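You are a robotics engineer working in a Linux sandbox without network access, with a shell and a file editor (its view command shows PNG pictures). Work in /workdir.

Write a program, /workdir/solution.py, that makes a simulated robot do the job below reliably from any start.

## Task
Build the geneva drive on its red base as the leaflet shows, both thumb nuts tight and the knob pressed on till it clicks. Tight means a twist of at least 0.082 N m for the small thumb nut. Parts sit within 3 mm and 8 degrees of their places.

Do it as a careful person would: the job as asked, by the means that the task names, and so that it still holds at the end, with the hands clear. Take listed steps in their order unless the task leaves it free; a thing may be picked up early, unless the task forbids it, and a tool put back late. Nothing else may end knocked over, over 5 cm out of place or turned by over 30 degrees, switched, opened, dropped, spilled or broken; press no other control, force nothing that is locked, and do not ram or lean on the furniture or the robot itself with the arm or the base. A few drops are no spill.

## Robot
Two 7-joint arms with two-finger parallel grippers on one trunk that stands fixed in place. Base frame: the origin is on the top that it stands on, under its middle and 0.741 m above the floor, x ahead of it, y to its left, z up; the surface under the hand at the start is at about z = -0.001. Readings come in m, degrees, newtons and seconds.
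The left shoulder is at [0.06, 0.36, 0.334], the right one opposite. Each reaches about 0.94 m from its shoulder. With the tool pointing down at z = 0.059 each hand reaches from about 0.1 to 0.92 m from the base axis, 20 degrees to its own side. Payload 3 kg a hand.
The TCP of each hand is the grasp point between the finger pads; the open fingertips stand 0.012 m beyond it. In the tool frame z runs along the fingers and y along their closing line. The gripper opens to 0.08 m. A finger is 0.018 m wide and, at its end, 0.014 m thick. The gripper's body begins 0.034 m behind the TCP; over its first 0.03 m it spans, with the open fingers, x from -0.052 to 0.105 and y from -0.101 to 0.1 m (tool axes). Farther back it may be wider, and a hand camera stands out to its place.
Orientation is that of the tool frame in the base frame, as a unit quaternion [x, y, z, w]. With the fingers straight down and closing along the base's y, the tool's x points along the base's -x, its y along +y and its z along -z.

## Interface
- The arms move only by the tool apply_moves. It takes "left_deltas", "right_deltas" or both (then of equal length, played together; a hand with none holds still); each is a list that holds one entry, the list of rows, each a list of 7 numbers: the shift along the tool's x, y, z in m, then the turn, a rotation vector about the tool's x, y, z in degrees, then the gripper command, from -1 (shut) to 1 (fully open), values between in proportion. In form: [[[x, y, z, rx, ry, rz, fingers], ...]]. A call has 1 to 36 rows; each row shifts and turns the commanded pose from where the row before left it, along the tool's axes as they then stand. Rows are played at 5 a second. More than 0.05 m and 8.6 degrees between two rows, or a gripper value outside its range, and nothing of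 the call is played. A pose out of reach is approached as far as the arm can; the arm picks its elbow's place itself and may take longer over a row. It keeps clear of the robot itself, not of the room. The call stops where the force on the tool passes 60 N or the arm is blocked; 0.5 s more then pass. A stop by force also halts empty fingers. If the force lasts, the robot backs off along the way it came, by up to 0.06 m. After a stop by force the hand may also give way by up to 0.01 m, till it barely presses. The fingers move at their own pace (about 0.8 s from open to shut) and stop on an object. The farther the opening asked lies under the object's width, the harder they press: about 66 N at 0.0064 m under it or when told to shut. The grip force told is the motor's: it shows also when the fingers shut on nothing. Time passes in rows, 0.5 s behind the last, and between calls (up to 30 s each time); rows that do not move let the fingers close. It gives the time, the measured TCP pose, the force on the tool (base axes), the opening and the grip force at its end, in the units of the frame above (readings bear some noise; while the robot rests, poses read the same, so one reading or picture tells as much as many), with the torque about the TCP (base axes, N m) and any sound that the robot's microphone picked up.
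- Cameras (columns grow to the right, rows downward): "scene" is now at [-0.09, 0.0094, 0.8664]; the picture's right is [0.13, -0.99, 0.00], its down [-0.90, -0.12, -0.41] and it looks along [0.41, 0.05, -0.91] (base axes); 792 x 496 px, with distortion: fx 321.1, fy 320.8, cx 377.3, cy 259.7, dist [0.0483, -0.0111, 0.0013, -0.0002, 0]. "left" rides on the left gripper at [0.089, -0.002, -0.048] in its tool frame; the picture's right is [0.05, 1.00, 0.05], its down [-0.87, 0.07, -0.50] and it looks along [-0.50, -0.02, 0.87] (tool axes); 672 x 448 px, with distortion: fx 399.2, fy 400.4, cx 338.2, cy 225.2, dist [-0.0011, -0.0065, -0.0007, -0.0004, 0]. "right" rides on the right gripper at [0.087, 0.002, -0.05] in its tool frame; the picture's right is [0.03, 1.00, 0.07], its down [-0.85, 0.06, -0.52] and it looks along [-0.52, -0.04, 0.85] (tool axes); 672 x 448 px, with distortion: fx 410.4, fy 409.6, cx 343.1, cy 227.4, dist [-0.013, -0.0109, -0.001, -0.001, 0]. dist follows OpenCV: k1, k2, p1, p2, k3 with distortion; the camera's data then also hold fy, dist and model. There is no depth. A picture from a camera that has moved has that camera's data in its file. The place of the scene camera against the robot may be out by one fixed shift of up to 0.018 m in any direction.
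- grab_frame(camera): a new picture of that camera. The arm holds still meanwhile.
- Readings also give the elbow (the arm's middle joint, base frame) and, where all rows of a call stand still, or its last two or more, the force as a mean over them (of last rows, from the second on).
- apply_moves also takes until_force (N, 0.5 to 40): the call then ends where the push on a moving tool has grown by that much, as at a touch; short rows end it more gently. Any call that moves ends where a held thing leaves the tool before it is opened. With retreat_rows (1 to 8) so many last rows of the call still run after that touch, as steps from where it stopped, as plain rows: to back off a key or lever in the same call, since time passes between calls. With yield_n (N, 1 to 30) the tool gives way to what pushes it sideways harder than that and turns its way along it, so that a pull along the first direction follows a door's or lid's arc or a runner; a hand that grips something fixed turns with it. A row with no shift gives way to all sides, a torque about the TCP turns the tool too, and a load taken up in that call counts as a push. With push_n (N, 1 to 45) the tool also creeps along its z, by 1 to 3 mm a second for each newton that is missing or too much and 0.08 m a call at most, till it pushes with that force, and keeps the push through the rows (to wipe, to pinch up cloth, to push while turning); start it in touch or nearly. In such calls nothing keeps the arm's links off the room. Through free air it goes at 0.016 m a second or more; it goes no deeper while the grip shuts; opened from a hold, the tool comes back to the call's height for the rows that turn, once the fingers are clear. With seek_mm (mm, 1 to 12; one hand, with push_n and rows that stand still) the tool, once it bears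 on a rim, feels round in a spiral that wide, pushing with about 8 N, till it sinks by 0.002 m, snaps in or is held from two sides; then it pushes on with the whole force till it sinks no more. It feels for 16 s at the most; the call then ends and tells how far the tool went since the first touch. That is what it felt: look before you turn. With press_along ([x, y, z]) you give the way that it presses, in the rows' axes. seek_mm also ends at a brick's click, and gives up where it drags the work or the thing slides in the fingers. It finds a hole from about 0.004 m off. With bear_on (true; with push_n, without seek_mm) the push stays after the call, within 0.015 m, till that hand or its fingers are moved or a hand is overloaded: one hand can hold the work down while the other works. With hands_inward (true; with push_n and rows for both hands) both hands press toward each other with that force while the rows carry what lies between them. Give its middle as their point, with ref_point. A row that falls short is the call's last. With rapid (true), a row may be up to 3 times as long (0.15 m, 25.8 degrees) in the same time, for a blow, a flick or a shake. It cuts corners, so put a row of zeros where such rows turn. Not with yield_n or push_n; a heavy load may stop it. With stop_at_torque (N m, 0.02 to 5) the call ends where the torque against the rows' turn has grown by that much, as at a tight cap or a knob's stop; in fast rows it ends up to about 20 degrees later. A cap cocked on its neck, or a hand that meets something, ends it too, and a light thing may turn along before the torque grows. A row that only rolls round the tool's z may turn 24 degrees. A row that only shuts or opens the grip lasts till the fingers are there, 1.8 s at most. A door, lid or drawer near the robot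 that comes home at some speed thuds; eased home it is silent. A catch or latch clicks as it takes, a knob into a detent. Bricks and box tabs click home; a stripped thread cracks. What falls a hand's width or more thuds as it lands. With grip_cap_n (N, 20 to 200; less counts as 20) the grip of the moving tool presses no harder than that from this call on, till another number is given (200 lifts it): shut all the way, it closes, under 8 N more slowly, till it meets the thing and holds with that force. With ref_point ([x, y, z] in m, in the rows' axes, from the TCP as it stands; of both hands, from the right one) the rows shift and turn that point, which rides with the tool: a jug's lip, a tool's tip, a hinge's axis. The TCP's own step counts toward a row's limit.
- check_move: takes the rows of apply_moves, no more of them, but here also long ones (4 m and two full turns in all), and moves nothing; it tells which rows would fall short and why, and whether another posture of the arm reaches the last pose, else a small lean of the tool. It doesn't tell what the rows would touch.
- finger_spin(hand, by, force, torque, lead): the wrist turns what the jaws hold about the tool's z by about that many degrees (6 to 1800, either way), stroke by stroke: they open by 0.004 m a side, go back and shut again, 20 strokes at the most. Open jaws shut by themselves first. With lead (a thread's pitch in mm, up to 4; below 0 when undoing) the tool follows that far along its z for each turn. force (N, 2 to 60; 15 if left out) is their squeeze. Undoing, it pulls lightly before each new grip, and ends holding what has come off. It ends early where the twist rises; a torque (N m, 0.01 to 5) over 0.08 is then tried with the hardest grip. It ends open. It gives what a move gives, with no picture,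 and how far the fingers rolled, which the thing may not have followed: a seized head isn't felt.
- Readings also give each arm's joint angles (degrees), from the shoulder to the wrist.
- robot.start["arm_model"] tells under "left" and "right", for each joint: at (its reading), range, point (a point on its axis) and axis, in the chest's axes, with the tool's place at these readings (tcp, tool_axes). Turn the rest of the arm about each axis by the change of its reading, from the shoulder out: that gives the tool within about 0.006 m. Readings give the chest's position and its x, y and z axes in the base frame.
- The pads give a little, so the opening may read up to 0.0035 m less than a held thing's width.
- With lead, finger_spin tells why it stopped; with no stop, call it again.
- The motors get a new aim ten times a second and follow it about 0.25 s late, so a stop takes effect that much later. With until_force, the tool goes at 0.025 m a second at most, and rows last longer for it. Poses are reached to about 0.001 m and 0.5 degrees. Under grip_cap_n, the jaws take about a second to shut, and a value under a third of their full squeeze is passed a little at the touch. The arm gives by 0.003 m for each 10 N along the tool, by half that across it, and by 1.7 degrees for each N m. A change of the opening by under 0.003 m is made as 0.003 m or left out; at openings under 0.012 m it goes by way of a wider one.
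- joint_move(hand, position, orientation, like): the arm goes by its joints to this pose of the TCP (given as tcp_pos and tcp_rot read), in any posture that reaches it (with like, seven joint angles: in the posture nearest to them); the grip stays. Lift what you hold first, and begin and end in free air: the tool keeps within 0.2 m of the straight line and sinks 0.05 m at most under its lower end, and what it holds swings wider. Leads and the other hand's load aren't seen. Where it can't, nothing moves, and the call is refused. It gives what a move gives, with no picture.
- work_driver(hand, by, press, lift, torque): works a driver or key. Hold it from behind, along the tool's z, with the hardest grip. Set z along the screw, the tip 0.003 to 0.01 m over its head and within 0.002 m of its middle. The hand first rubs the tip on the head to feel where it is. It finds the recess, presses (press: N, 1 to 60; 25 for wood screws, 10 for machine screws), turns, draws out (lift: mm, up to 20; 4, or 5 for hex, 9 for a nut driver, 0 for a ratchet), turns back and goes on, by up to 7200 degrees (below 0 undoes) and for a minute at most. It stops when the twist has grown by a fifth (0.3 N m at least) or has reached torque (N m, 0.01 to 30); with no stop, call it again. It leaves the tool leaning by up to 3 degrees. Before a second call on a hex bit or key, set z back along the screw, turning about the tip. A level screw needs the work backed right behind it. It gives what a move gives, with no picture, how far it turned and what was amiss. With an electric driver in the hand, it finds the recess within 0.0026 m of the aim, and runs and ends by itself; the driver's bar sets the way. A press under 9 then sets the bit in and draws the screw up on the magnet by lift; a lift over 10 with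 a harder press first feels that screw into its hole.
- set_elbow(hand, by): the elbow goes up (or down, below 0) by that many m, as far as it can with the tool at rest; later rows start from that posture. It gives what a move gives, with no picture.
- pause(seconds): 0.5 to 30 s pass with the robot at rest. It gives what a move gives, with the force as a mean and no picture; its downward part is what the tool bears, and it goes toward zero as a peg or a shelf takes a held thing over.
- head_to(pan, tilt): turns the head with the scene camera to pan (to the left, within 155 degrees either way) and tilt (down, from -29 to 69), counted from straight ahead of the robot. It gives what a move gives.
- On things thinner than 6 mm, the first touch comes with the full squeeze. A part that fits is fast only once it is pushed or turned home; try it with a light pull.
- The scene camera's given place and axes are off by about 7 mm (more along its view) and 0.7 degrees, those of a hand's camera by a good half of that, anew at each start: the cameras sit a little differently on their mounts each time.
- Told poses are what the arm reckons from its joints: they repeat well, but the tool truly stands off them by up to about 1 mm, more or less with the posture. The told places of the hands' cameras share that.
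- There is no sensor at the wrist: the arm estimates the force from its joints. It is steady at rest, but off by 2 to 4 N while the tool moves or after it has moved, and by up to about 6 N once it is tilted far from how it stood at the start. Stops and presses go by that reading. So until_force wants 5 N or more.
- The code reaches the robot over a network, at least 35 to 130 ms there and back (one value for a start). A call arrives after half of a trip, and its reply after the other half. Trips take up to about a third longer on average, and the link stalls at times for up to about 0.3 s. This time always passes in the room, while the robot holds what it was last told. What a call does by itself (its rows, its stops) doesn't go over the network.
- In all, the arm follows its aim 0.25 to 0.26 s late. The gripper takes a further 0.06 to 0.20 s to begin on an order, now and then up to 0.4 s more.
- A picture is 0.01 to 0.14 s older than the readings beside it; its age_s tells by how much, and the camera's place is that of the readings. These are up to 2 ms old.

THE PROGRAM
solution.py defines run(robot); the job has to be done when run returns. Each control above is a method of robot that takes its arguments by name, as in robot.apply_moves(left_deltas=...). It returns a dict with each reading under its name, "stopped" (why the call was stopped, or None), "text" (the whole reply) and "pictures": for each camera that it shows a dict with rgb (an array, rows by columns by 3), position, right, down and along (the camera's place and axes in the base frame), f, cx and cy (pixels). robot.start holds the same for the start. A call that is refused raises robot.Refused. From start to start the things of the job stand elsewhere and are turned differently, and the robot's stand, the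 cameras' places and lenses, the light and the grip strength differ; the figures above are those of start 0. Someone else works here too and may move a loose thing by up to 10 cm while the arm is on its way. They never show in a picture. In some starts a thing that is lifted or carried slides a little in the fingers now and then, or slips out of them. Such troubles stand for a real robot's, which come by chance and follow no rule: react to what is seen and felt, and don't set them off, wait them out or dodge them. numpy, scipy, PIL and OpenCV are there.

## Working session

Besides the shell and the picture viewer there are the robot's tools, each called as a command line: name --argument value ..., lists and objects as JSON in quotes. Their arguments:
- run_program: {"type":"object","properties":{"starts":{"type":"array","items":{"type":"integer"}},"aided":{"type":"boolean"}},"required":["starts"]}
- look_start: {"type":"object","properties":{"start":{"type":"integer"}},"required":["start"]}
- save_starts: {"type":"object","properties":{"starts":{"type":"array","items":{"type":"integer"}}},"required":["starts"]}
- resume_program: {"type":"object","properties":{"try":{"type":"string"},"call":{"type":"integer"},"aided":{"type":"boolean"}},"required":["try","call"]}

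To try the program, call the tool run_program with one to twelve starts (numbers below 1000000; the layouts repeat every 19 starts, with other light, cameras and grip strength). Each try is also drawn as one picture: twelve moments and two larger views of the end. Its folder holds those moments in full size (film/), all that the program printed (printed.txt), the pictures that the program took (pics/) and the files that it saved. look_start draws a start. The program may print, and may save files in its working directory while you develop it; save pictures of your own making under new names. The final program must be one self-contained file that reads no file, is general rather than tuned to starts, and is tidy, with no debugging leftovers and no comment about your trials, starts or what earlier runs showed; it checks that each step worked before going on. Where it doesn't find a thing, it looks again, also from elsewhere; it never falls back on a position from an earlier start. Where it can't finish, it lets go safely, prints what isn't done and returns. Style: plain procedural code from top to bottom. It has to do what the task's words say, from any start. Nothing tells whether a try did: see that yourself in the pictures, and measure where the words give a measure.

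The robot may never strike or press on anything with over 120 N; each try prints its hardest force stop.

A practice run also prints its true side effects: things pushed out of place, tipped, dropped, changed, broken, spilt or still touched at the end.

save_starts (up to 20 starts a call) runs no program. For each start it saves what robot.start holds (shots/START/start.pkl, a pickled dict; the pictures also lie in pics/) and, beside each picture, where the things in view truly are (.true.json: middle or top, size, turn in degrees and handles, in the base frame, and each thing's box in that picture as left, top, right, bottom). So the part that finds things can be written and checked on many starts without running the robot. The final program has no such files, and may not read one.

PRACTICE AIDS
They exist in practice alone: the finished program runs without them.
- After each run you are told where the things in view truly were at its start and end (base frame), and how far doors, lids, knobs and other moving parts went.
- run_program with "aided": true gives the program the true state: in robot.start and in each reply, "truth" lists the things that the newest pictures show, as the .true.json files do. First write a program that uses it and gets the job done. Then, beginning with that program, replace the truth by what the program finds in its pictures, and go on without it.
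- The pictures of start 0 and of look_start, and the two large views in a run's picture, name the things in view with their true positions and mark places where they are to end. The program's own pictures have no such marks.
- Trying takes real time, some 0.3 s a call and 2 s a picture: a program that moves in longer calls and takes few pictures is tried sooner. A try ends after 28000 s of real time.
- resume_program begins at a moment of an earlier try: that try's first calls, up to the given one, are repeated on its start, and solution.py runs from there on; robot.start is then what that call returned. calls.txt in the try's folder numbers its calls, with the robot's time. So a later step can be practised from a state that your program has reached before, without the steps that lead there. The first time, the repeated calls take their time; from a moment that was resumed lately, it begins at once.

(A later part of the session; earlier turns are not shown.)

```bash
cd /workdir && cat src/70_grip.py
```

```text
# ---------------------------------------------------------------- choosing a grip

FINGERTIP, APPROACH, SPIN_STROKE = 0.012, 0.03, 150
# Where the fingers hold each kind (mm): x of an upright axis, the width across it, the lowest and highest z
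# of that band, and the z for the fingers' ends.
HOLDS = {'short collar': (0, 23.8, 0, 12, 3), 'tall collar': (0, 21.8, 0, 23, 12), 'drive arm': (0, 26, 0, 10, 2),
         'drive pin': (0, 10, 1, 24, 12), 'lock cam': (0, 26, 10, 21.8, 12), 'star wheel': (0, 23.8, 8, 19.8, 10.5),
         'crank': (0, 24, 0, 10, 2), 'nut': (0, 25.6, 5, 16, 5.5), 'knob': (0, 18.2, 14, 26, 14)}
PEG_HOLDS = {'drive arm': (-22, 6, 10, 39, 20), 'crank': (-42, 6, 10, 19, 11.6)}
# How far a part may slide down its post by itself, because the post's top stops the palm.
SLIDES = {'short collar': 28, 'tall collar': 16, 'drive arm': 16}
TILTS = (-90, -72, -58, -45, -38, -30, -25, -20, -15, 0, 15, 30, 45, 58, 72, 90)
STANDING, LYING = turn(1, [0, 15, -15]), turn(1, [90, -90])


def hand_boxes(opening, spare):
    """The gripper as boxes (least corner, greatest corner) in the tool frame, with spare room round the fingers."""
    half = opening / 2
    return np.array([
        [(-0.009 - spare, half, -0.01), (0.009 + spare, half + 0.014 + spare, FINGERTIP)],
        [(-0.011 - spare, half + 0.003, -0.034), (0.011 + spare, half + 0.027 + spare, -0.01)],
        [(-0.025, -0.105, -0.1), (0.025, 0.105, -0.033)],
        [(-0.054, -0.027, -0.1), (0.0, 0.027, -0.043)],
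        [(0.0, -0.017, -0.1), (0.08, 0.017, -0.056)]])


def hand_is_clear(hand, T, opening, spare, points):
    """Whether the gripper at T keeps off the table and off these points."""
    boxes, camera = hand_boxes(opening, spare), (world.mount[hand] @ world.mount_error[hand])[:3, 3] + [0.003, 0, -0.008]
    upward = np.r_[T[2, 0], -abs(T[2, 1]), T[2, 2]]
    if T[2, 3] - world.table + min((boxes * upward).min(1).sum(1).min(), camera @ T[2, :3] - 0.022) < 0.0012:
        return False
    local = carried(inverse(T), points)
    local = local[local[:, 2] < FINGERTIP + 0.002]
    if (length(local - camera) < 0.024).any():
        return False
    local[:, 1] = np.abs(local[:, 1])
    return (np.maximum(boxes[:, None, 0] - local, local - boxes[:, None, 1]).max(2) > 0.0012).all()


def obstacles(apart_from=None):
    """Points on the loose parts, the model, the boards, the leaflet and the plates that the robot stands on."""
    plates = level_grid(np.arange(-0.1, 0.17, 0.005), np.arange(-0.47, 0.47, 0.005), 0.0).reshape(-1, 3)
    things = fixed_things() + [(part.shape, part.pose) for part in world.loose if part is not apart_from]
    sheet = level_grid(np.linspace(0, 0.5, 20), np.linspace(-1, 1, 50), 0).reshape(-1, 3)[:, [0, 1, 0]]
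    sheet = carried(world.leaflet, sheet * [LEAFLET_LEAN, LEAFLET_HALF_WIDTH, LEAFLET_HEIGHT])
    return np.concatenate([plates[footing_gap(plates) < 0.003], sheet] + [carried(T, shape.skin) for shape, T in things])


def grips_across(hold, tilts, sides=None):
    """Grips that close across a hold's axis, with the tool at these tilts against it; from any side by default."""
    x, width, low, high, ends = sized(hold)
    band = np.arange(low, high, MM / 2)[:, None] * UP
    grips = []
    for tilt in tilts:
        for back in np.arange(0, 9, 2) - 6 * np.sin(np.radians(tilt)) ** 2:
            tool = pose(ends * UP, pointing_down(0, tilt)) @ pose(-(FINGERTIP + back * MM) * UP)
            across, _, along = carried(inverse(tool), band).T
            depth = FINGERTIP - along[np.abs(across) < 0.009]
            contact = (depth > 0).sum() / 2
            if contact >= 3.5 and depth.max() > 0.0025:
                cost = abs(tilt) / 12 + 0.5 * max(0, 8 - contact) + 0.1 * back + 0.6
                grips.append(SimpleNamespace(x=x, tool=tool, width=width, sides=sides, cost=cost))
    return grips


def main_grips(kind, tilts):
    return grips_across(HOLDS[kind], tilts, (0, 180) if kind in PEG_HOLDS else None)


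def grips_for_moving(part):
    """All grips that carry a part as it lies: also by its peg, by one end or from end to end."""
    grips = main_grips(part.kind, TILTS)
    if part.kind in PEG_HOLDS:
        grips += grips_across(PEG_HOLDS[part.kind], TILTS)
    elif not LOOKS[part.kind][3]:
        width, height = HOLDS[part.kind][1], 2 * part.shape.middle[2] / sized(1)
        if part.kind != 'nut':
            for z in (-3.5, 2, height - 2, height + 2):
                grips += grips_across((0, width, 0, HOLDS[part.kind][3], z), (58, -58, 72, -72, 90, -90))
        for side in (90, -90):
            endwise = pose(part.shape.middle, turn(1, 90) @ turn(2, side))
            grips += [SimpleNamespace(x=0, tool=endwise @ pose([aside, 0, depth - FINGERTIP]), width=sized(height),
                                      sides=None, cost=8 - 400 * depth + 500 * abs(aside))
                      for aside in (0, 0.0035, -0.0035, 0.007, -0.007)
                      for depth in np.arange(sized(width) / 2 - 0.002, 0.0015, -0.0025)]
    return grips


def rough_grips(part):
    """Grips from above between any two opposite spots of a part. It may shift as the fingers shut."""
    skin, middle = carried(part.pose, part.shape.skin), carried(part.pose, part.shape.core.mean(0))
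    grips = []
    for yaw, tilt in ((yaw, tilt) for yaw in range(0, 360, 15) for tilt in TILTS if abs(tilt) <= 45):
        for aside, depth in np.mgrid[-8:9:8, -6:7:3].T.reshape(-1, 2) * MM:
            tool = pose(middle, pointing_down(yaw, tilt)) @ pose([aside, 0, depth - FINGERTIP])
            local = carried(inverse(tool), skin)
            between = local[(np.abs(local[:, 0]) < 0.009) & (local[:, 2] < FINGERTIP)]
            if len(between) < 10:
                continue
            one, other = (between[np.abs(between[:, 1] - y) < MM].mean(0) for y in np.sort(between[:, 1])[[0, -1]])
            skew, width = angle_between(other - one, [0, 1, 0]), np.ptp(between[:, 1])
            hold = FINGERTIP - max(one[2], other[2])
            if skew < 14 and hold > 0.002 and max(abs(one[0]), abs(other[0])) < 0.0065 and width < 0.04:
                centred = inverse(part.pose) @ tool @ pose([0, (one[1] + other[1]) / 2, 0])
                cost = skew / 5 + abs(tilt) / 15 + 200 * abs(aside) + 600 * max(0, 0.005 - hold)
                grips.append(SimpleNamespace(x=0, tool=centred, width=width, sides=(0,), cost=cost))
    return grips


def way_down(hand, T, above, near, roll=0):
    """The posture at a pose above from which the tool gets down to T, and its cost; or (None, inf)."""
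    low, cost = best_posture(hand, T, near, pull=0.003, roll=roll)
    if low is None:
        return None, np.inf
    high, _ = best_posture(hand, above, low, pull=0.2)
    if high is None or np.abs(high - low).max() > 50:
        return None, np.inf
    return high, cost


def picks(hand, part, grip, points):
    """The ways to take a part with a grip, turned to any side round its axis; the best first."""
    is_round = not LOOKS[part.kind][3]
    ends = [part.pose]
    if part.kind in ('short collar', 'tall collar', 'drive pin'):
        ends.append(part.pose @ pose(2 * part.shape.middle, turn(0, 180)))
    found = []
    for T in ends:
        for yaw in grip.sides or heading(T[2, :3]) + np.arange(0, 360, 15):
            tool = T @ pose([grip.x, 0, 0]) @ spin(yaw) @ grip.tool
            if tool[2, 2] > -0.55 or abs(tool[2, 1]) > 0.6:
                continue
            for squeeze, (wider, spare) in enumerate(((0.012, 0.003), (0.007, 0.002), (0.005, 0.0005))):
                opening = max(grip.width + wider, 0.0125)
                if hand_is_clear(hand, tool, opening, spare, points):
                    above = clear_above(tool @ pose(-APPROACH * UP), load_of(hand))
                    posture, cost = way_down(hand, tool, above, joints_of(hand))
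                    if posture is not None:
                        found.append(SimpleNamespace(
                            hand=hand, kind=part.kind, shape=part.shape, width=grip.width, opening=opening, tool=tool,
                            pose=inverse(tool) @ T @ spin(yaw * is_round), posture=posture,
                            cost=grip.cost + cost + squeeze ** 2 + 4 * abs(tool[2, 1])))
                    break
    return sorted(found, key=lambda pick: pick.cost)


def least_height(pick, tool, most, points):
    """How far above a tool pose, up to most, the hand has to stay to be clear both shut and open; else inf."""
    near = points[length(points - tool[:3, 3]) < 0.17]
    for height in np.arange(0, most + MM, 0.002):
        if all(hand_is_clear(pick.hand, shifted(tool, height * UP), pick.width + wider, 0.001, near)
               for wider in (0.007, -0.001)):
            return height
    return np.inf


def placings(pick, goals, points):
    """The ways to bring a part that is taken like this to each of the goals; the best first."""
    load = carried(pick.pose, pick.shape.corners[::6])
    found = []
    for goal in goals:
        tool = goal.pose @ inverse(pick.pose)
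        short = least_height(pick, tool, goal.slide, points)
        if np.isfinite(short):
            above = clear_above(shifted(tool, goal.depth * UP), load)
            posture, cost = way_down(pick.hand, shifted(tool, short * UP), above, pick.posture, goal.roll)
            if posture is not None:
                found.append(SimpleNamespace(goal=goal, posture=posture, cost=cost + goal.cost + 60 * short))
    return sorted(found, key=lambda placing: placing.cost)


def plan_move(part, grips, goals, others):
    """The best pick and placing that bring a part to one of the goals, clear of other things' points; or None."""
    around = np.concatenate([others[length(others - part.middle) < 0.2], carried(part.pose, part.shape.skin)])
    best, least = None, np.inf
    for grip in sorted(grips, key=lambda grip: grip.cost):
        if grip.cost + 2.5 > least:
            break
        for hand in HANDS:
            for pick in picks(hand, part, grip, around)[:24 if LOOKS[part.kind][3] else 1]:
                if pick.cost + 0.8 < least:
                    for placing in placings(pick, goals, others)[:1]:
                        if pick.cost + placing.cost < least:
                            best, least = (pick, placing), pick.cost + placing.cost
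    return best


def seat_goals(step):
    """A step's seat in each of the turns in which its part fits there."""
    T = seat_of(step, world.base, world.drive)
    return [SimpleNamespace(pose=T @ spin(yaw), yaw=yaw, rest=None, depth=sized(step.entry - step.seat[2]), cost=0,
                            slide=sized(SLIDES.get(step.kind, 0)), roll=SPIN_STROKE * (step.kind == 'nut'))
            for yaw in range(0, 360, LOOKS[step.kind][3] or 15)]


def resting_goals(shape, leans):
    """Free places on the boards at which to let a part go with one of these leans, and how it then rests."""
    things = model_things(world.base, world.drive) + [(part.shape, part.pose) for part in world.loose]
    taken = np.concatenate([carried(T, other.skin[::8]) for other, T in things])

    def on_spot(spot, R):
        return pose(spot - (shape.corners @ R[2]).min() * UP, R)

    goals = []
    for board, size in slabs()[:-1]:
        steps = np.linspace(-1, 1, 7) * min(0.06, size[1] - shape.radius)
        spots = carried(board, level_grid(steps, steps, size[2]).reshape(-1, 3))
        free = length((spots[:, None] - taken)[..., :2]).min(1) - shape.radius
        ease = 2 * np.minimum(free, 0.05) + np.minimum(room_gap(spots), 0.18) + np.minimum(pedestal_gap(spots), 0.25)
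        best = np.argmax(ease + (free > 0.01))
        for R in (turn(2, yaw) @ lean for lean in leans for yaw in range(0, 360, 30) if free[best] > 0.01):
            flat = laid_flat(R, (0, 90, 180))
            goals.append(SimpleNamespace(pose=on_spot(spots[best], R), rest=on_spot(spots[best], flat), depth=0, slide=0,
                                         roll=0, cost=angle_between(R[:, 2], flat[:, 2]) / 6 + 10 * (0.53 - ease[best])))
    return goals


def plan_step(part, step, others, regrips=2):
    """The pick and placing that mount a part or, failing that, lay it down so that it can be mounted. Else None."""
    upright = [tilt for tilt in TILTS if abs(tilt) <= (0 if part.kind == 'nut' else 60)]
    plan = plan_move(part, main_grips(part.kind, upright), seat_goals(step), others)
    if plan:
        return plan
    is_round = not LOOKS[part.kind][3]
    for more, leans in enumerate([STANDING, LYING][:min(regrips, 1 + is_round)]):
        goals = resting_goals(part.shape, leans)
        while goals:
            plan = plan_move(part, grips_for_moving(part), goals, others)
            if plan is None:
                break
            rest = plan[1].goal.rest
            if plan_step(noted(part.kind, rest), step, others, more):
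                return plan
            goals = [goal for goal in goals if np.abs(goal.rest - rest)[:, 2 * is_round:].max() > 0.02]
    return None


def plan_rescue(part, others):
    """The pick and placing that only get a part out of a tight spot onto a board; or None."""
    return plan_move(part, rough_grips(part), resting_goals(part.shape, [part.pose[:3, :3]]), others)
```

```bash
cd /workdir && cat src/80_build.py src/85_run.py
```

```text
# ---------------------------------------------------------------- taking, carrying and letting go

NUT_TORQUE, NUT_LEAD = 0.12, 1.5  # N m, mm a turn
ARM_GIVE = 0.0003  # m for each newton
FASTENERS = ('nut', 'knob')
SEATED = 0.0025  # a part counts as seated up to this height over its seat


def take(part, pick):
    """Grips a part, after a last look at it from the hand that takes it."""
    hand, back = pick.hand, pose(-APPROACH * UP)
    go_to(hand, pick.posture)
    set_fingers(hand, pick.opening)
    if not go_straight(hand, pick.tool @ back, until_force=12):
        raise Trouble(f'the hand met something on its way to the {part.kind}')
    view = look(hand)
    view.others = fixed_things()
    T = refine(part.shape, part.pose, [view], freedom(0.0015, 0.0003, 0.3, 2), (8, 6, 4, 3, 2))
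    if agreement(part.shape, T, [view]) < 0.2:
        raise Trouble(f'the {part.kind} is no longer where it was')
    tool = T @ inverse(part.pose) @ pick.tool
    go_straight(hand, tool @ back)
    go_straight(hand, tool, step=0.004, until_force=10)
    off = carried(inverse(tool_of(hand)), tool[:3, 3])
    if length(off) > 0.003:
        world.failed_postures[hand].append(joints_of(hand))
        raise Trouble(f'the fingers do not get round the {part.kind}')
    set_fingers(hand, 0)
    if abs(gap_of(hand) - pick.width) > 0.003 + 0.1 * pick.width:
        set_fingers(hand, pick.opening)
        raise Trouble(f'the fingers did not catch the {part.kind}')
    pick.pose = shifted(pick.pose, off * [1, 0, 1])
    world.held = pick
    forget(part)


def sight_held(view):
    """Measures how the part sits in the fingers, where it may have slid, swung or turned. Tells whether it shows."""
    held, across = world.held, view.tool[:3, 1]
    level = unit(np.cross(across, UP))
    pads = pose(carried(view.tool, 0.006 * UP), np.stack([level, across, np.cross(level, across)], 1))

    def best_fit(starts, spreads, reaches):
        fits = [refine(held.shape, start, [view], spreads, reaches, pads) for start in starts]
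        return max(((T, agreement(held.shape, T, [view])) for T in fits), key=lambda fit: fit[1])

    before, slightly = view.tool @ held.pose, (0.0007, 0.0005, 0.0004, 0.005, 0.01, 0.04)
    T, share = best_fit([before], slightly, (6, 4, 3, 2, 2))
    sway = min(1 + 2000 * abs(carried(inverse(pads) @ before, held.shape.middle)[0]), 10)
    starts = [shifted(pads @ pose(R=turn(1, swing)) @ inverse(pads) @ before, -sag * UP)
              for swing in (0, -sway, sway) for sag in (0, 0.004)]
    slid = best_fit(starts, (0.001, 0.0005, 0.003, 0.01, 0.01 * sway, 0.06), (14, 10, 7, 5, 3, 2, 2))
    T, share = slid if slid[1] > 1.2 * share + 0.04 else (T, share)
    if LOOKS[held.kind][3]:
        spun = best_fit([T @ spin(yaw) for yaw in (-10, -7, -4, 4, 7, 10)], slightly, (4, 3, 2, 2))
        T, share = spun if spun[1] > share + 0.02 else (T, share)
    held.pose = inverse(view.tool) @ T
    return share > 0.15


def tool_for(T):
    """The tool pose that brings the held part to T."""
    return T @ inverse(world.held.pose)


def height_over(T):
    return tool_of(world.held.hand)[2, 3] - tool_for(T)[2, 3]


def let_go():
    held, world.held = world.held, None
    set_fingers(held.hand, max(held.width + 0.007, 0.0125))
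    rise(held.hand)


def set_down(placing):
    """Lays the held part down at a free place."""
    held, goal = world.held, placing.goal
    go_to(held.hand, placing.posture)
    sight_held(look(held.hand))
    go_straight(held.hand, shifted(tool_for(goal.pose), 0.015 * UP), until_force=12)
    go_straight(held.hand, shifted(tool_for(goal.pose), -0.0015 * UP), step=0.002, until_force=7)
    let_go()
    world.loose.append(noted(held.kind, goal.rest))


def put_aside():
    """Lays down what is held: at a free place, upright or as it lay, or else back where it was."""
    held = world.held
    before = held.tool @ held.pose
    found = (placings(held, resting_goals(held.shape, STANDING), obstacles())
             or placings(held, resting_goals(held.shape, [before[:3, :3]]), obstacles())
             or [SimpleNamespace(posture=held.posture, goal=SimpleNamespace(pose=before, rest=before))])
    set_down(found[0])


# ---------------------------------------------------------------- mounting a part

def line_up(step, goal):
    """Holds the part just over what it goes on and gives its seat as the same picture shows it."""
    held = world.held
    seat = seat_of(step, world.base, world.drive) @ spin(goal.yaw)
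    if not go_straight(held.hand, shifted(tool_for(seat), (goal.depth + 0.012) * UP), until_force=12):
        raise Trouble(f'the {held.kind} met something on its way to its place')
    view = look(held.hand)
    if not sight_held(view):
        raise Trouble(f'the {held.kind} is not seen in the fingers')
    base = sight_model(view, [(held.shape, view.tool @ held.pose)])
    seat = seat_of(step, base, world.drive) @ spin(goal.yaw)
    if step.kind in HOSTS:
        host = seat_of(HOSTS[step.kind], base, world.drive)
        seen = refine(world.shapes[HOSTS[step.kind].kind], host, [view], freedom(0.0005, 0.0002, swing=1))
        seat[:3, 3] = carried(seen @ inverse(host), seat[:3, 3])
    go_straight(held.hand, shifted(tool_for(seat), (goal.depth + 0.004) * UP), step=0.002, until_force=12)
    return seat


def press(force, **options):
    """Pushes the held part straight down."""
    hand = world.held.hand
    play(hand, np.zeros((10, 6)), push_n=force, press_along=(-tool_of(hand)[2, :3]).tolist(), **options)
    world.aim[hand] = tool_of(hand)


def lift_by(height):
    hand = world.held.hand
    go_straight(hand, shifted(world.aim[hand], height * UP), step=0.004)


def lower(goal, seat):
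    """Lowers the held part onto its seat and tells whether it got there.

    On a rim it feels for the hole. Where it sticks, a flat part is turned a little and a round one is rocked.
    """
    held = world.held
    short = min(goal.slide, least_height(held, tool_for(seat), goal.slide, obstacles()))
    axis = {0: held.pose[1, :3], 90: UP, 360: 2 * UP}[LOOKS[held.kind][3]]
    for wiggle, force in ((0, 7), (0, 15), (1, 11), (-1, 11), (2, 11), (-2, 11), (3, 11), (-3, 11)):
        seated = tool_for(seat @ nudge(np.r_[0, 0, 0, np.radians(wiggle) * axis]))
        if wiggle:
            lift_by(0.003)
            go_straight(held.hand, shifted(seated, height_over(seat) * UP))
        go_straight(held.hand, shifted(seated, (short or -0.002) * UP),
                    step=0.001 if held.kind in HOSTS else 0.002, until_force=force)
        if height_over(seat) > max(goal.depth - 0.005, short + 0.0015):
            press(8, seek_mm=2 if held.kind in HOSTS else 4)
            if height_over(seat) > goal.depth - 0.005:
                return False
            seat = shifted(seat, (tool_of(held.hand) - seated)[:3, 3] * [1, 1, 0])
        if height_over(seat) < short + 0.002:
            return True
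    return False


def straighten(step):
    """Turns the drive, by the held part, to where the leaflet shows it."""
    hand, axle = world.held.hand, world.base @ pose(sized([-POST_X, 0, 0]))
    part = inverse(axle) @ world.aim[hand] @ world.held.pose
    off = wrapped(heading(part[:, 3 if step.kind in HOSTS else 0]) - 90, 180)
    if abs(off) > 1:
        go_straight(hand, axle @ spin(-off) @ inverse(axle) @ world.aim[hand], step=0.001, until_force=15)
    world.drive = 0.0 if abs(off) > 1 else off


def set_on_thread(goal, seat):
    """Sets the held nut on the top of its post."""
    held = world.held
    if angle_between(held.pose[:3, 2], -UP) > 4 or length(held.pose[:2, 3]) > 0.002:
        raise Trouble('the nut sits askew in the fingers')
    go_straight(held.hand, tool_for(seat), step=0.001, until_force=6)
    return height_over(seat) < goal.depth + 0.004


def screw_tight(step):
    """Spins the held nut down its post, stroke by stroke. Tells whether it came tight."""
    hand, height = world.held.hand, height_over(seat_of(step, world.base, world.drive))
    end = shifted(world.aim[hand], -height * UP)
    world.held = None
    for _ in range(30):
        reply = command('finger_spin', hand=hand, by=SPIN_STROKE, force=15, torque=NUT_TORQUE, lead=NUT_LEAD)
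        world.aim[hand], world.opening[hand] = tool_of(hand), gap_of(hand)
        height = max(0, height - 1.2 * NUT_LEAD * MM * SPIN_STROKE / 360)
        strayed = length((tool_of(hand) - end)[:2, 3]) > 0.005
        if reply['stopped'] or strayed or not go_straight(hand, shifted(end, height * UP)):
            break
    rise(hand)
    return 'torque asked for' in reply['text']


def click_home():
    """Presses the held knob harder and harder, then eases off. Tells whether it has clicked."""
    for force in (12, 18, 25, 33, 44):
        if not world.heard:
            press(force)
    lift_by(ARM_GIVE * (world.reading[world.held.hand + '_contact_force'][2] - 1))
    return world.heard


def finish(step):
    """Fastens the held part, if it is a nut or the knob, and lets it go."""
    if step.kind == 'nut':
        world.fastened = screw_tight(step)
        return
    if step.kind == 'knob':
        world.fastened = click_home()
    if step.driven:
        straighten(step)
    let_go()


def mount(step, placing):
    """Brings the held part to its place and leaves it there."""
    goal = placing.goal
    go_to(world.held.hand, placing.posture)
    world.heard = False
    for _ in range(3):
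        seat = line_up(step, goal)
        if (set_on_thread if step.kind == 'nut' else lower)(goal, seat):
            finish(step)
            return
        lift_by(goal.depth + 0.008 - height_over(seat))
    raise Trouble(f'the {step.kind} does not go onto its seat')


def fasten_again(step, part):
    """Grips a nut or the knob where it sits on its post and fastens it."""
    plan = plan_step(part, step, obstacles(), regrips=0)
    if plan is None:
        raise Trouble(f'no hand gets to the {step.kind} on its post')
    pick, placing = plan
    pick.tool, pick.posture = pose(part.pose[:3, 3], placing.goal.pose[:3, :3]) @ inverse(pick.pose), placing.posture
    take(part, pick)
    finish(step)


def on_post(step, view):
    """A step's part, with its height over the seat, if the view shows it on what it goes on; else None."""
    shape = world.shapes[step.kind]
    base = sight_model(view, [(shape, seat_of(step, world.base, world.drive))])
    seat = seat_of(step, base, world.drive)
    spreads = freedom(0.001 if step.kind in HOSTS else 0.0004, 0.002, 1, 3)
    fits = [refine(shape, shifted(seat, height * UP) @ spin(yaw), [view], spreads, (8, 6, 4, 3, 2))
            for height in np.arange(0, sized(step.entry - step.seat[2] + 2), 0.005)
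            for yaw in ((0, -9, 9) if LOOKS[step.kind][3] else (0,))]
    part = max((as_part(step.kind, T, [view]) for T in fits), key=lambda part: part.weight)
    part.height = part.pose[2, 3] - seat[2, 3]
    return part if part.share > (0.32 if part.height < SEATED else 0.42) else None


def look_at_place(step, hand):
    """A step's part on its post as this hand sees it or, failing that, as it shows from other sides; or None."""
    middle = carried(seat_of(step, world.base, world.drive), world.shapes[step.kind].middle)
    view = look(hand)
    usable = in_sight(view, middle[None])[0] and length(view.pose[:3, 3] - middle) < 0.25 and view.pose[2, 2] < -0.6
    part = on_post(step, view) if usable else None
    for _ in range(2):
        if part and part.height < SEATED:
            break
        view = view_of(middle, 0.19, (-10, 5, 20), unlike=view)
        part = (view and on_post(step, view)) or part
    return part
# ---------------------------------------------------------------- the job

def begin(robot):
    """Sets up what is known before anything has moved."""
    vars(world).clear()
    world.robot, world.reading, world.random = robot, robot.start, np.random.default_rng(0)
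    world.table, world.drive, world.built, world.loose = 0.0, 0.0, [], []
    world.held, world.last_seen, world.base_lost, world.heard = None, None, False, False
    world.base, world.scale, world.shapes = pose(), 1.0, make_shapes(1.0)
    world.aim = {hand: tool_of(hand) for hand in HANDS}
    world.opening = {hand: gap_of(hand) for hand in HANDS}
    world.mount = {hand: inverse(tool_of(hand)) @ make_view(robot.start['pictures'][hand]).told for hand in HANDS}
    world.mount_error = {hand: np.eye(4) for hand in HANDS}
    world.failed_postures = {hand: [] for hand in HANDS}
    read_room(make_view(robot.start['pictures']['scene']))
    world.parked = {hand: parking_postures(hand)[0] for hand in HANDS}


def get_bearings():
    """Takes the arms out of the scene camera's view, finds the room and the base, and looks over both boards."""
    for pan in (None, 0, 15, -15):
        try:
            for hand in HANDS:
                park(hand)
            if pan is not None:
                command('head_to', pan=pan, tilt=64)
            if not read_room(make_view(world.robot.grab_frame(camera='scene')['pictures']['scene'])):
                raise Trouble('the scene camera does not show the base, both boards and the leaflet')
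            rough = world.base[:3, 3]
            measure_base()
            break
        except Trouble as trouble:
            print(trouble)
    else:
        raise Trouble('the work is not found')
    correction = world.base[:3, 3] - rough
    world.leaflet = shifted(world.leaflet, correction) @ pose([-0.008, 0, 0])
    world.walls = [(normal, distance + min(0, normal @ correction)) for normal, distance in world.walls]
    world.boards = [shifted(board, correction) for board in world.boards]
    for board in sorted(world.boards, key=lambda board: board[1, 3]):
        survey(board[:3, 3])


def recover():
    """Gets the hands clear and empty, and finds the base again if it has moved."""
    for hand in HANDS:
        rise(hand)
    if world.held:
        put_aside()
    if world.base_lost:
        find_base(world.random.choice(HANDS))
        world.base_lost = False


def fetch(step, part):
    """Takes a part and mounts it. If it cannot be mounted as it lies, it is only laid down in a better way."""
    plan = plan_step(part, step, obstacles(part)) or plan_rescue(part, obstacles(part))
    if plan is None:
        forget(part)
        raise Trouble(f'no hand can take the {step.kind} as it lies')
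    pick, placing = plan
    take(part, pick)
    if placing.goal.rest is None:
        world.mounting_hand = pick.hand
        mount(step, placing)
    else:
        set_down(placing)


def do_step(step):
    """Works on one step till its part is seen on its seat and, if it is a nut or the knob, is fastened."""
    world.mounting_hand, world.fastened = None, step.kind not in FASTENERS
    searches = 2
    for attempt in range(16):
        try:
            recover()
            placed = world.mounting_hand and look_at_place(step, world.mounting_hand)
            askew = step is STEPS[-1] and abs(world.drive) > 1.5 + 0.2 * attempt
            if placed and placed.height < SEATED and world.fastened and not askew:
                world.built.append(step)
                print(f'The {step.kind} is in place.')
                return
            part = placed or locate(step.kind)
            if placed and step.kind in FASTENERS:
                fasten_again(step, part)
            elif part:
                fetch(step, part)
            else:
                searches -= 1
                print(f'the {step.kind} is not found')
        except Trouble as trouble:
            print(trouble)
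        if not searches:
            break
    raise Trouble(f'the {step.kind} could not be mounted')


def run(robot):
    begin(robot)
    try:
        get_bearings()
        for step in STEPS:
            do_step(step)
        print('The geneva drive is built.')
    except Trouble as trouble:
        print(f'Stopped: {trouble}. Not mounted:', ', '.join(step.kind for step in STEPS[len(world.built):]))
    for _ in range(3):
        try:
            world.base_lost = False
            recover()
            for hand in HANDS:
                park(hand)
            return
        except Trouble as trouble:
            print(trouble)
```

```bash
cd /workdir && sed -n 70,100p runs/032_start124/debug.txt | cut -c1-330; cat dev/rec.py; cat dev/mk.sh
```

```text
[206 t322 v48] close star wheel ('star wheel', array([ 222.95, -169.96,   17.36]), 'lean', 0, 'weight', 904)
[206 t322 v48] take star wheel left tilt 0 w 23.0 cost 0.7 [ 68.  24.   4. 126.  -4.  30. -35.]
[210 t326 v49]     take share 0.78 [-0.38 -0.04  0.68]
[213 t331 v49]    taken gap 22.4
[219 t339 v50]     held [0.75, 0.76] [ 0.46 -0.23  1.53] [ 0.14 -0.06 -0.14] gap 22.4
[219 t339 v50]     model 0.57 1960 [ 0.73 -0.1   0.21] [0.08 0.03 0.81] drive 1.5
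[220 t341 v50]     lower to [211.57   1.03  54.5 ]
[221 t346 v50]     apply_moves {'until_force': 7} [212.2   1.2  54.8] F [0.6, 2.1, 1.3] stopped in row 18 (left hand): the force on the tool changed by as much as was asked; the   
[221 t346 v50]     lowered True [0.63 0.17 0.3 ]
[224 t348 v51]     model 0.74 2012 [-0.33  0.04 -0.11] [ 0.07  0.18 -0.04] drive 1.5
[224 t348 v51]     on_post star wheel (0.8, 0.1)
[224 t348 v51] PRINT The star wheel is in place.
[234 t364 v53] close crank ('crank', array([ 189.69, -285.84,   12.27]), 'lean', 24, 'weight', 717)
[234 t364 v53] take crank left tilt -30 w 5.8 cost 6.5 [ 60.  31.  14. 123. -26.   6. -41.]
[238 t372 v54]     take share 0.74 [-0.04 -0.58  0.28]
[241 t376 v54]     apply_moves {} [ 194.8 -261.4   31.4] F [1.6, -0.1, -0.5] stopped in row 1 (left hand): the force on the tool passed its limit at 60 N (the readings  
[241 t376 v54]    taken gap 7.1000000000000005
[241 t376 v54] set_down [0.37 0.36 0.01] 0
[248 t386 v55]     held [0.06, 0.69] [ 1.19 -0.56  2.83] [ 1.49 -3.32  2.16] gap 3.7
[250 t391 v55]     apply_moves {'until_force': 7} [415.6 375.7  34.9] F [-0.5, 0.2, 3.4] stopped in row 9 (left hand): the force on the tool changed by as much as was asked; the c  
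[256 t400 v57] close crank ('crank', array([387.18, 364.57,  17.63]), 'lean', 0, 'weight', 564)
[256 t400 v57] take crank left tilt 0 w 23.2 cost 1.2 [   5.   -2.   -4.  171.   -1.   10. -151.]
[260 t408 v58]     take share 0.82 [-0.2   0.67  0.24]
[263 t413 v58]    taken gap 21.8
[267 t420 v59]     held [0.82, 0.82] [ 0.15 -0.26  0.11] [ 0.14  0.03 -0.42] gap 21.8
[267 t420 v59]     model 0.76 4151 [ 0.43  0.85 -0.1 ] [0.07 0.07 0.01] drive 0.5
[268 t422 v59]     lower to [277.    -8.22  65.87]
[269 t425 v59]     apply_moves {'until_force': 7} [277.3  -8.3  66.6] F [-0.5, 1.6, 1.5] stopped in row 13 (left hand): the force on the tool changed by as much as was asked; the   
[269 t425 v59]     lowered True [ 0.3  -0.08  0.73]
[272 t428 v60]     model 0.77 3934 [-0.58  0.07 -0.11] [0.04 0.05 0.03] drive 1.2
[272 t428 v60]     on_post crank (0.81, 1.0)


# ---- development only
import pickle, time, traceback, sys, builtins
np.set_printoptions(precision=2, suppress=True, linewidth=200)
LOG = []
TRUE = {'crank': 'blue crank', 'nut': 'small thumb nut', 'knob': 'crank knob', 'base': 'model base'}
DBG = open('debug.txt', 'w')
NCALL = [0]
def dbg(*a):
    builtins.print(f"[{NCALL[0]} t{world.reading['time']:.0f} v{len(LOG)-1}]", *a, file=DBG, flush=True)
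def print(*a):
    dbg('PRINT', *a)
    if not str(a[0]).endswith('is in place.'): builtins.print(*a)
def state():
    d = {k: v for k, v in vars(world).items() if k not in ('robot', 'reading', 'shapes', 'loose', 'held', 'built', 'random')}
    d['loose'] = [(p.kind, p.pose, p.weight) for p in world.loose]
    d['held'] = world.held and {k: v for k, v in vars(world.held).items() if k != 'shape'}
    d['built'] = len(world.built)
    d['reading'] = {k: v for k, v in world.reading.items() if k not in ('pictures', 'truth')}
    return pickle.loads(pickle.dumps(d))
def wrap(name):
    def deco(after):
        inner = globals()[name]
        globals()[name] = lambda *a, **k: after(inner, *a, **k)
    return deco
def mm(D): return f'{D[:3, 3] * 1000} {np.degrees(rotation_vector(D[:3, :3]))}'
@wrap('look')
def _(f, hand):
    robot = world.robot; got = []
    world.robot = SimpleNamespace(grab_frame=lambda **k: (got.append(robot.grab_frame(**k)), got[0])[1])
    try: v = f(hand)
    finally: world.robot = robot
    NCALL[0] += 1; v.truth = got[0].get('truth')
    stack = [fr.name for fr in traceback.extract_stack() if fr.name not in ('_', '<lambda>', '<listcomp>')]
    LOG.append(dict(tag='/'.join(stack[-3:]), call=NCALL[0], hand=hand, told=v.told, K=v.K, dist=v.dist, gap=v.gap, tool=v.tool, world=state(), truth=v.truth))
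    return v
@wrap('command')
def _(f, name, **kw):
    NCALL[0] += 1
    try:
        r = f(name, **kw)
    except Trouble as t:
        if name == 'joint_move' and not isinstance(t, Slipped): dbg('REFUSED', kw['hand'], joints_of(kw['hand']).tolist(), np.round(kw['like'], 1).tolist(), joints_of(other_hand(kw['hand'])).tolist(), arm_gaps(kw['hand'], np.array([kw['like']]), joints_of(other_hand(kw['hand'])), False).T * 1000)
        else: dbg('EXC', name, t, world.reading['stopped'], world.reading.get('heard'))
        raise
    h = kw.get('hand') or ('left' if 'left_deltas' in kw else 'right')
    if 'out of reach' in r['text']: dbg('    SHORT', [l for l in r['text'].split('\n') if 'out of reach' in l][0][-130:], joints_of(h).tolist())
    if name == 'joint_move' and length(link_frames(h, joints_of(h))[3][0] - link_frames(h, kw['like'])[3][0]) > 0.025: dbg('    SWIVEL', h, joints_of(h).tolist(), np.round(kw['like']).tolist())
    if r['stopped'] or r.get('heard') or name == 'finger_spin' or 'push_n' in kw:
        dbg('   ', name, {k: v for k, v in kw.items() if k in ('push_n', 'seek_mm', 'until_force')}, tool_of(h)[:3, 3] * 1000, 'F', r[h + '_contact_force'], str(r['stopped']).replace('the force on the tool changed by as much as was asked; the commanded pose is now the measured one', 'touch')[:90], r.get('heard') or '', r.get('fingers rolled') or '')
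    return r
@wrap('measure_base')
def _(f):
    f(); dbg('base', world.base[:3, 3] * 1000, round(heading(world.base[:, 0]), 1), 'scale', round(world.scale, 4), world.grey)
@wrap('survey')
def _(f, m):
    f(m); dbg('survey', m, [(p.kind, (p.middle * 1000).round().tolist(), round(min(p.weight, 9999))) for p in world.loose if length(p.middle - m) < 0.3])
@wrap('close_look')
def _(f, p):
    s = f(p)
    dbg('close', p.kind, s and (s.kind, s.middle * 1000, 'lean', round(angle_between(s.pose[:3, 2], UP)), 'weight', round(s.weight)))
    return s
@wrap('take')
def _(f, part, pick):
    G = inverse(pick.pose)
    dbg('take', part.kind, pick.hand, 'tilt', round(np.degrees(np.arctan2(G[2, 0], -G[2, 2]))), 'w', round(pick.width * 1000, 1), 'cost', round(pick.cost, 1), pick.posture.round())
    f(part, pick); dbg('   taken gap', gap_of(pick.hand) * 1000)
@wrap('agreement')
def _(f, *a):
    r = f(*a)
    name = sys._getframe(2).f_code.co_name
    if name == 'take':
        l = sys._getframe(2).f_locals
        dbg('   ', name, 'share', round(r, 2), (l['T'] - (l['part'].pose if name == 'take' else l['seat']))[:3, 3] * 1000)
    if 'sight_held' in [fr.name for fr in traceback.extract_stack(limit=6)]: SH.append(round(float(r), 2))
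    return r
SH = []
@wrap('sight_held')
def _(f, v):
    SH.clear(); H = world.held.pose; r = f(v); P = pose(0.006 * UP)
    dbg('    held', [SH[0], max(SH)], mm(inverse(P) @ world.held.pose @ inverse(H) @ P), 'gap', round(v.gap * 1000, 1)); return r
@wrap('sight_model')
def _(f, v, *a):
    B = world.base; r = f(v, *a)
    c, e = sum(support(s, T, v) for s, T in model_things(r, world.drive))
    dbg('    model', round(c / e, 2), round(c), mm(inverse(B) @ r), 'drive', round(world.drive, 1)); return r
@wrap('lower')
def _(f, goal, seat):
    dbg('    lower to', tool_for(seat)[:3, 3] * 1000)
    r = f(goal, seat); dbg('    lowered', r, (tool_of(world.held.hand) - tool_for(seat))[:3, 3] * 1000); return r
@wrap('set_on_thread')
def _(f, goal, seat):
    dbg('    screw to', tool_for(seat)[:3, 3] * 1000); return f(goal, seat)
@wrap('on_post')
def _(f, step, view):
    p = f(step, view); dbg('    on_post', step.kind, p and (round(float(p.share), 2), round(float(p.height) * 1000, 1))); return p
@wrap('plan_rescue')
def _(f, *a):
    p = f(*a); dbg('RESCUE', bool(p)); return p
@wrap('set_down')
def _(f, p):
    dbg('set_down', p.goal.pose[:3, 3], round(angle_between(p.goal.pose[:3, 2], UP))); f(p)
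@wrap('run')
def _(f, robot):
    try:
        f(robot)
    except Exception:
        traceback.print_exc(file=sys.stdout); traceback.print_exc(file=DBG)
    dbg('END cpu', time.process_time(), 'MB', __import__('resource').getrusage(0).ru_maxrss // 1024, [l for l in world.reading['text'].split('\n') if 'hardest' in l])
    pickle.dump(LOG, open('log.pkl', 'wb'))
#!/bin/bash
# mk.sh [dev]: joins the sources into solution.py
cd /workdir
python3 - "$@" <<'P'
import glob,sys
s='\n\n'.join(open(f).read() for f in sorted(glob.glob('src/*.py')))
for f in sys.argv[1:]: s+=open(f'dev/{f}.py').read()
open('solution.py','w').write(s)
P
python3 -m py_compile solution.py && rm -rf __pycache__ && wc -l solution.py
```

```bash
cd /workdir && ls runs/032_start124 runs/032_start124/pics | head -30; sed -n 236,246p runs/032_start124/calls.txt | cut -c1-400; cat dev/t35.py; cat dev/load2.py; grep -n "model\|base" runs/032_start124/debug.txt | cut -c1-200
```

```text
runs/032_start124:
calls.txt
debug.txt
film
film.png
log.pkl
pics
printed.txt
solution.py

runs/032_start124/pics:
000_left.json
000_left.png
000_right.json
000_right.png
000_scene.json
000_scene.png
005_scene.json
005_scene.png
009_left.json
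009_left.png
011_left.json
011_left.png
013_left.json
013_left.png
016_left.json
016_left.png
018_left.json
018_left.png
026_right.json
236 371.6 s apply_moves
237 371.7 s grab_frame
238 372.5 s apply_moves
239 374.7 s apply_moves
240 375.7 s apply_moves
241 377.2 s apply_moves
242 379.4 s joint_move
243 380.9 s joint_move
244 383.1 s joint_move
245 384.4 s joint_move
246 385.6 s joint_move
exec(open('/workdir/dev/load2.py').read())
ims=[]
for a in sys.argv[1:]:
    run,i=a.split(':'); d,L=open_run(run); v=restore(L[int(i)])
    if world.held: sight_held(v)
    held=[(world.held.shape,v.tool@world.held.pose)] if world.held else []
    try: sight_model(v,held)
    except Trouble: pass
    items=model_things(world.base,world.drive)+held
    v.others=items
    ims.append(draw(v,items,half=336,size=720)[120:600])
cv2.imwrite('dev/a.png',tile(ims,min(2,len(ims))))
exec(open('/workdir/dev/load.py').read())
def open_run(n):
    d=sorted(glob.glob(f'/workdir/runs/*_start{n}'))[-1] if '_' not in str(n) else '/workdir/runs/'+n
    L=pickle.load(open(d+'/log.pkl','rb'))
    if L and 'rgb' not in L[0]:
        pics=[p for p in sorted(glob.glob(d+'/pics/*t.png'),key=lambda p:int(p.split('/')[-1].split('_')[0])) if '/000_' not in p]
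        assert len(pics)==len(L),(len(pics),len(L))
        for l,p in zip(L,pics): l['path']=p
    _CUR[0]=L
    return d,L
_SH={}; _CUR=[None]; _RED={}
def restore(l):
    w=dict(l['world']); vars(world).update(w); world.random=np.random.default_rng(0)
    if 'scale' in w:
        if w['scale'] not in _SH: _SH[w['scale']]=make_shapes(w['scale'])
        world.shapes=_SH[w['scale']]
    world.built=STEPS[:w['built']]
    if 'red' not in w and 'grey' in w:
        if id(_CUR[0]) not in _RED:
            g=world.grey; measure_colours([as_view(x) for x in _CUR[0] if 'measure_base' in x['tag']][-10:]); world.grey=g; _RED[id(_CUR[0])]=(world.red,_CUR[0])
        world.red=_RED[id(_CUR[0])][0]
    world.loose=[noted(k,T) for k,T,_ in w['loose']]
    world.held=w['held'] and SimpleNamespace(shape=world.shapes[w['held']['kind']],**w['held'])
    return as_view(l)
def as_view(l):
    rgb=(l['rgb'] if 'rgb' in l else cv2.imread(l['path'])[:,:,::-1]).astype(np.float32)
    return SimpleNamespace(told=l['told'],pose=l['told']@world.mount_error[l['hand']],others=[],rgb=rgb,tone=np.log(cv2.GaussianBlur(rgb,(0,0),0.7)+6),K=l['K'],dist=l['dist'],hand=l['hand'],gap=l['gap'],tool=l['tool'])
def scene_view(path):
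    j=json.load(open(path[:-4]+'.json')); j['rgb']=cv2.imread(path)[:,:,::-1]; return make_view(j)
def fake_robot(log):
    def command(name,**kw):
        if name=='joint_move':
            h=kw['hand']; log.append((h,joints_of(h),np.array(kw['like'])))
            world.reading=dict(world.reading); world.reading.update({h+'_joint angles':kw['like'],h+'_tcp_pos':kw['position'],h+'_tcp_rot':kw['orientation'],'stopped':None})
        return world.reading
    globals()['command']=command; globals()['look']=lambda h:None
1:[29 t40 v9] base [245.06  -3.14  -3.98] 172.9 scale 0.9658 {'left': array([-0.01,  0.16], dtype=float32), 'right': array([0.01, 0.05], dtype=float32)}
9:[64 t92 v21]     model 0.74 1334 [ 0.1  -0.4   0.17] [ 0.06  0.02 -0.45] drive 0.0
12:[69 t102 v22]     model 0.8 1195 [ 0.04 -0.04 -0.03] [ 0.05 -0.01  0.02] drive 0.0
20:[86 t130 v26]     model 0.71 1864 [-0.53  0.42  0.19] [0.09 0.12 0.06] drive 0.0
23:[91 t140 v27]     model 0.71 1563 [ 0.15 -0.03 -0.33] [ 0.12  0.08 -0.02] drive 0.0
42:[137 t213 v35]     model 0.79 2440 [0.59 0.6  0.25] [0.09 0.03 0.84] drive 0.0
45:[142 t223 v36]     model 0.81 2175 [ 0.26  0.24 -0.27] [ 0.03  0.02 -0.04] drive -0.0
53:[164 t254 v40]     model 0.79 1641 [-0.79 -0.98 -0.01] [-0.   -0.04 -0.87] drive 0.1
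56:[169 t263 v41]     model 0.67 1806 [-0.34  0.61 -0.32] [ 0.04 -0.05 -0.03] drive 0.2
64:[186 t288 v45]     model 0.53 1482 [ 0.41 -0.73 -0.1 ] [0.01 0.06 0.09] drive 2.1
67:[192 t299 v46]     model 0.68 1853 [-0.04  0.1   0.  ] [ 0.06  0.01 -0.06] drive 1.3
75:[219 t339 v50]     model 0.57 1960 [ 0.73 -0.1   0.21] [0.08 0.03 0.81] drive 1.5
79:[224 t348 v51]     model 0.74 2012 [-0.33  0.04 -0.11] [ 0.07  0.18 -0.04] drive 1.5
95:[267 t420 v59]     model 0.76 4151 [ 0.43  0.85 -0.1 ] [0.07 0.07 0.01] drive 0.5
99:[272 t428 v60]     model 0.77 3934 [-0.58  0.07 -0.11] [0.04 0.05 0.03] drive 1.2
107:[290 t453 v64]     model 0.69 4485 [0.38 0.38 0.48] [ 0.1   0.   -0.04] drive 1.7
125:[323 t665 v65]     model 0.76 4230 [ 0.31 -1.77 -0.37] [0.13 0.06 0.48] drive 1.9
133:[339 t687 v69]     model 0.63 4218 [ 0.22 -0.65  0.32] [ 0.23  0.   -0.01] drive 2.8
142:[354 t769 v70]     model 0.64 3454 [-0.12 -3.53 -1.36] [-0.05  0.   -1.05] drive 1.4
144:[359 t775 v71]     model 0.65 2704 [-0.52  1.49 -0.04] [-0.13  0.27 -0.17] drive 1.2
146:[361 t777 v72]     model 0.66 2908 [ 0.6  -0.62  0.24] [-0.09  0.15  0.04] drive 1.1
156:[379 t852 v74]     model 0.65 3482 [ 0.1  -3.01 -1.32] [-0.05 -0.02 -0.77] drive 1.3
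164:[396 t903 v76]     model 0.66 3536 [ 0.23 -1.6  -1.39] [-0.06 -0.03 -0.62] drive 1.4
170:[409 t933 v78]     model 0.68 3234 [-0.39  5.39  0.03] [ 0.06  0.17 -8.84] drive 1.3
178:[442 t983 v82]     model 0.69 3263 [-0.25  0.48  0.15] [ 0.12  0.27 -0.7 ] drive 1.5
186:[454 t1008 v83]     model 0.69 2854 [-0.31  0.19  0.36] [ 0.18  0.18 -0.03] drive 0.5
188:[457 t1012 v84]     model 0.64 2808 [ 0.99  0.23 -0.54] [ 0.19 -0.09 -0.03] drive 0.6
```

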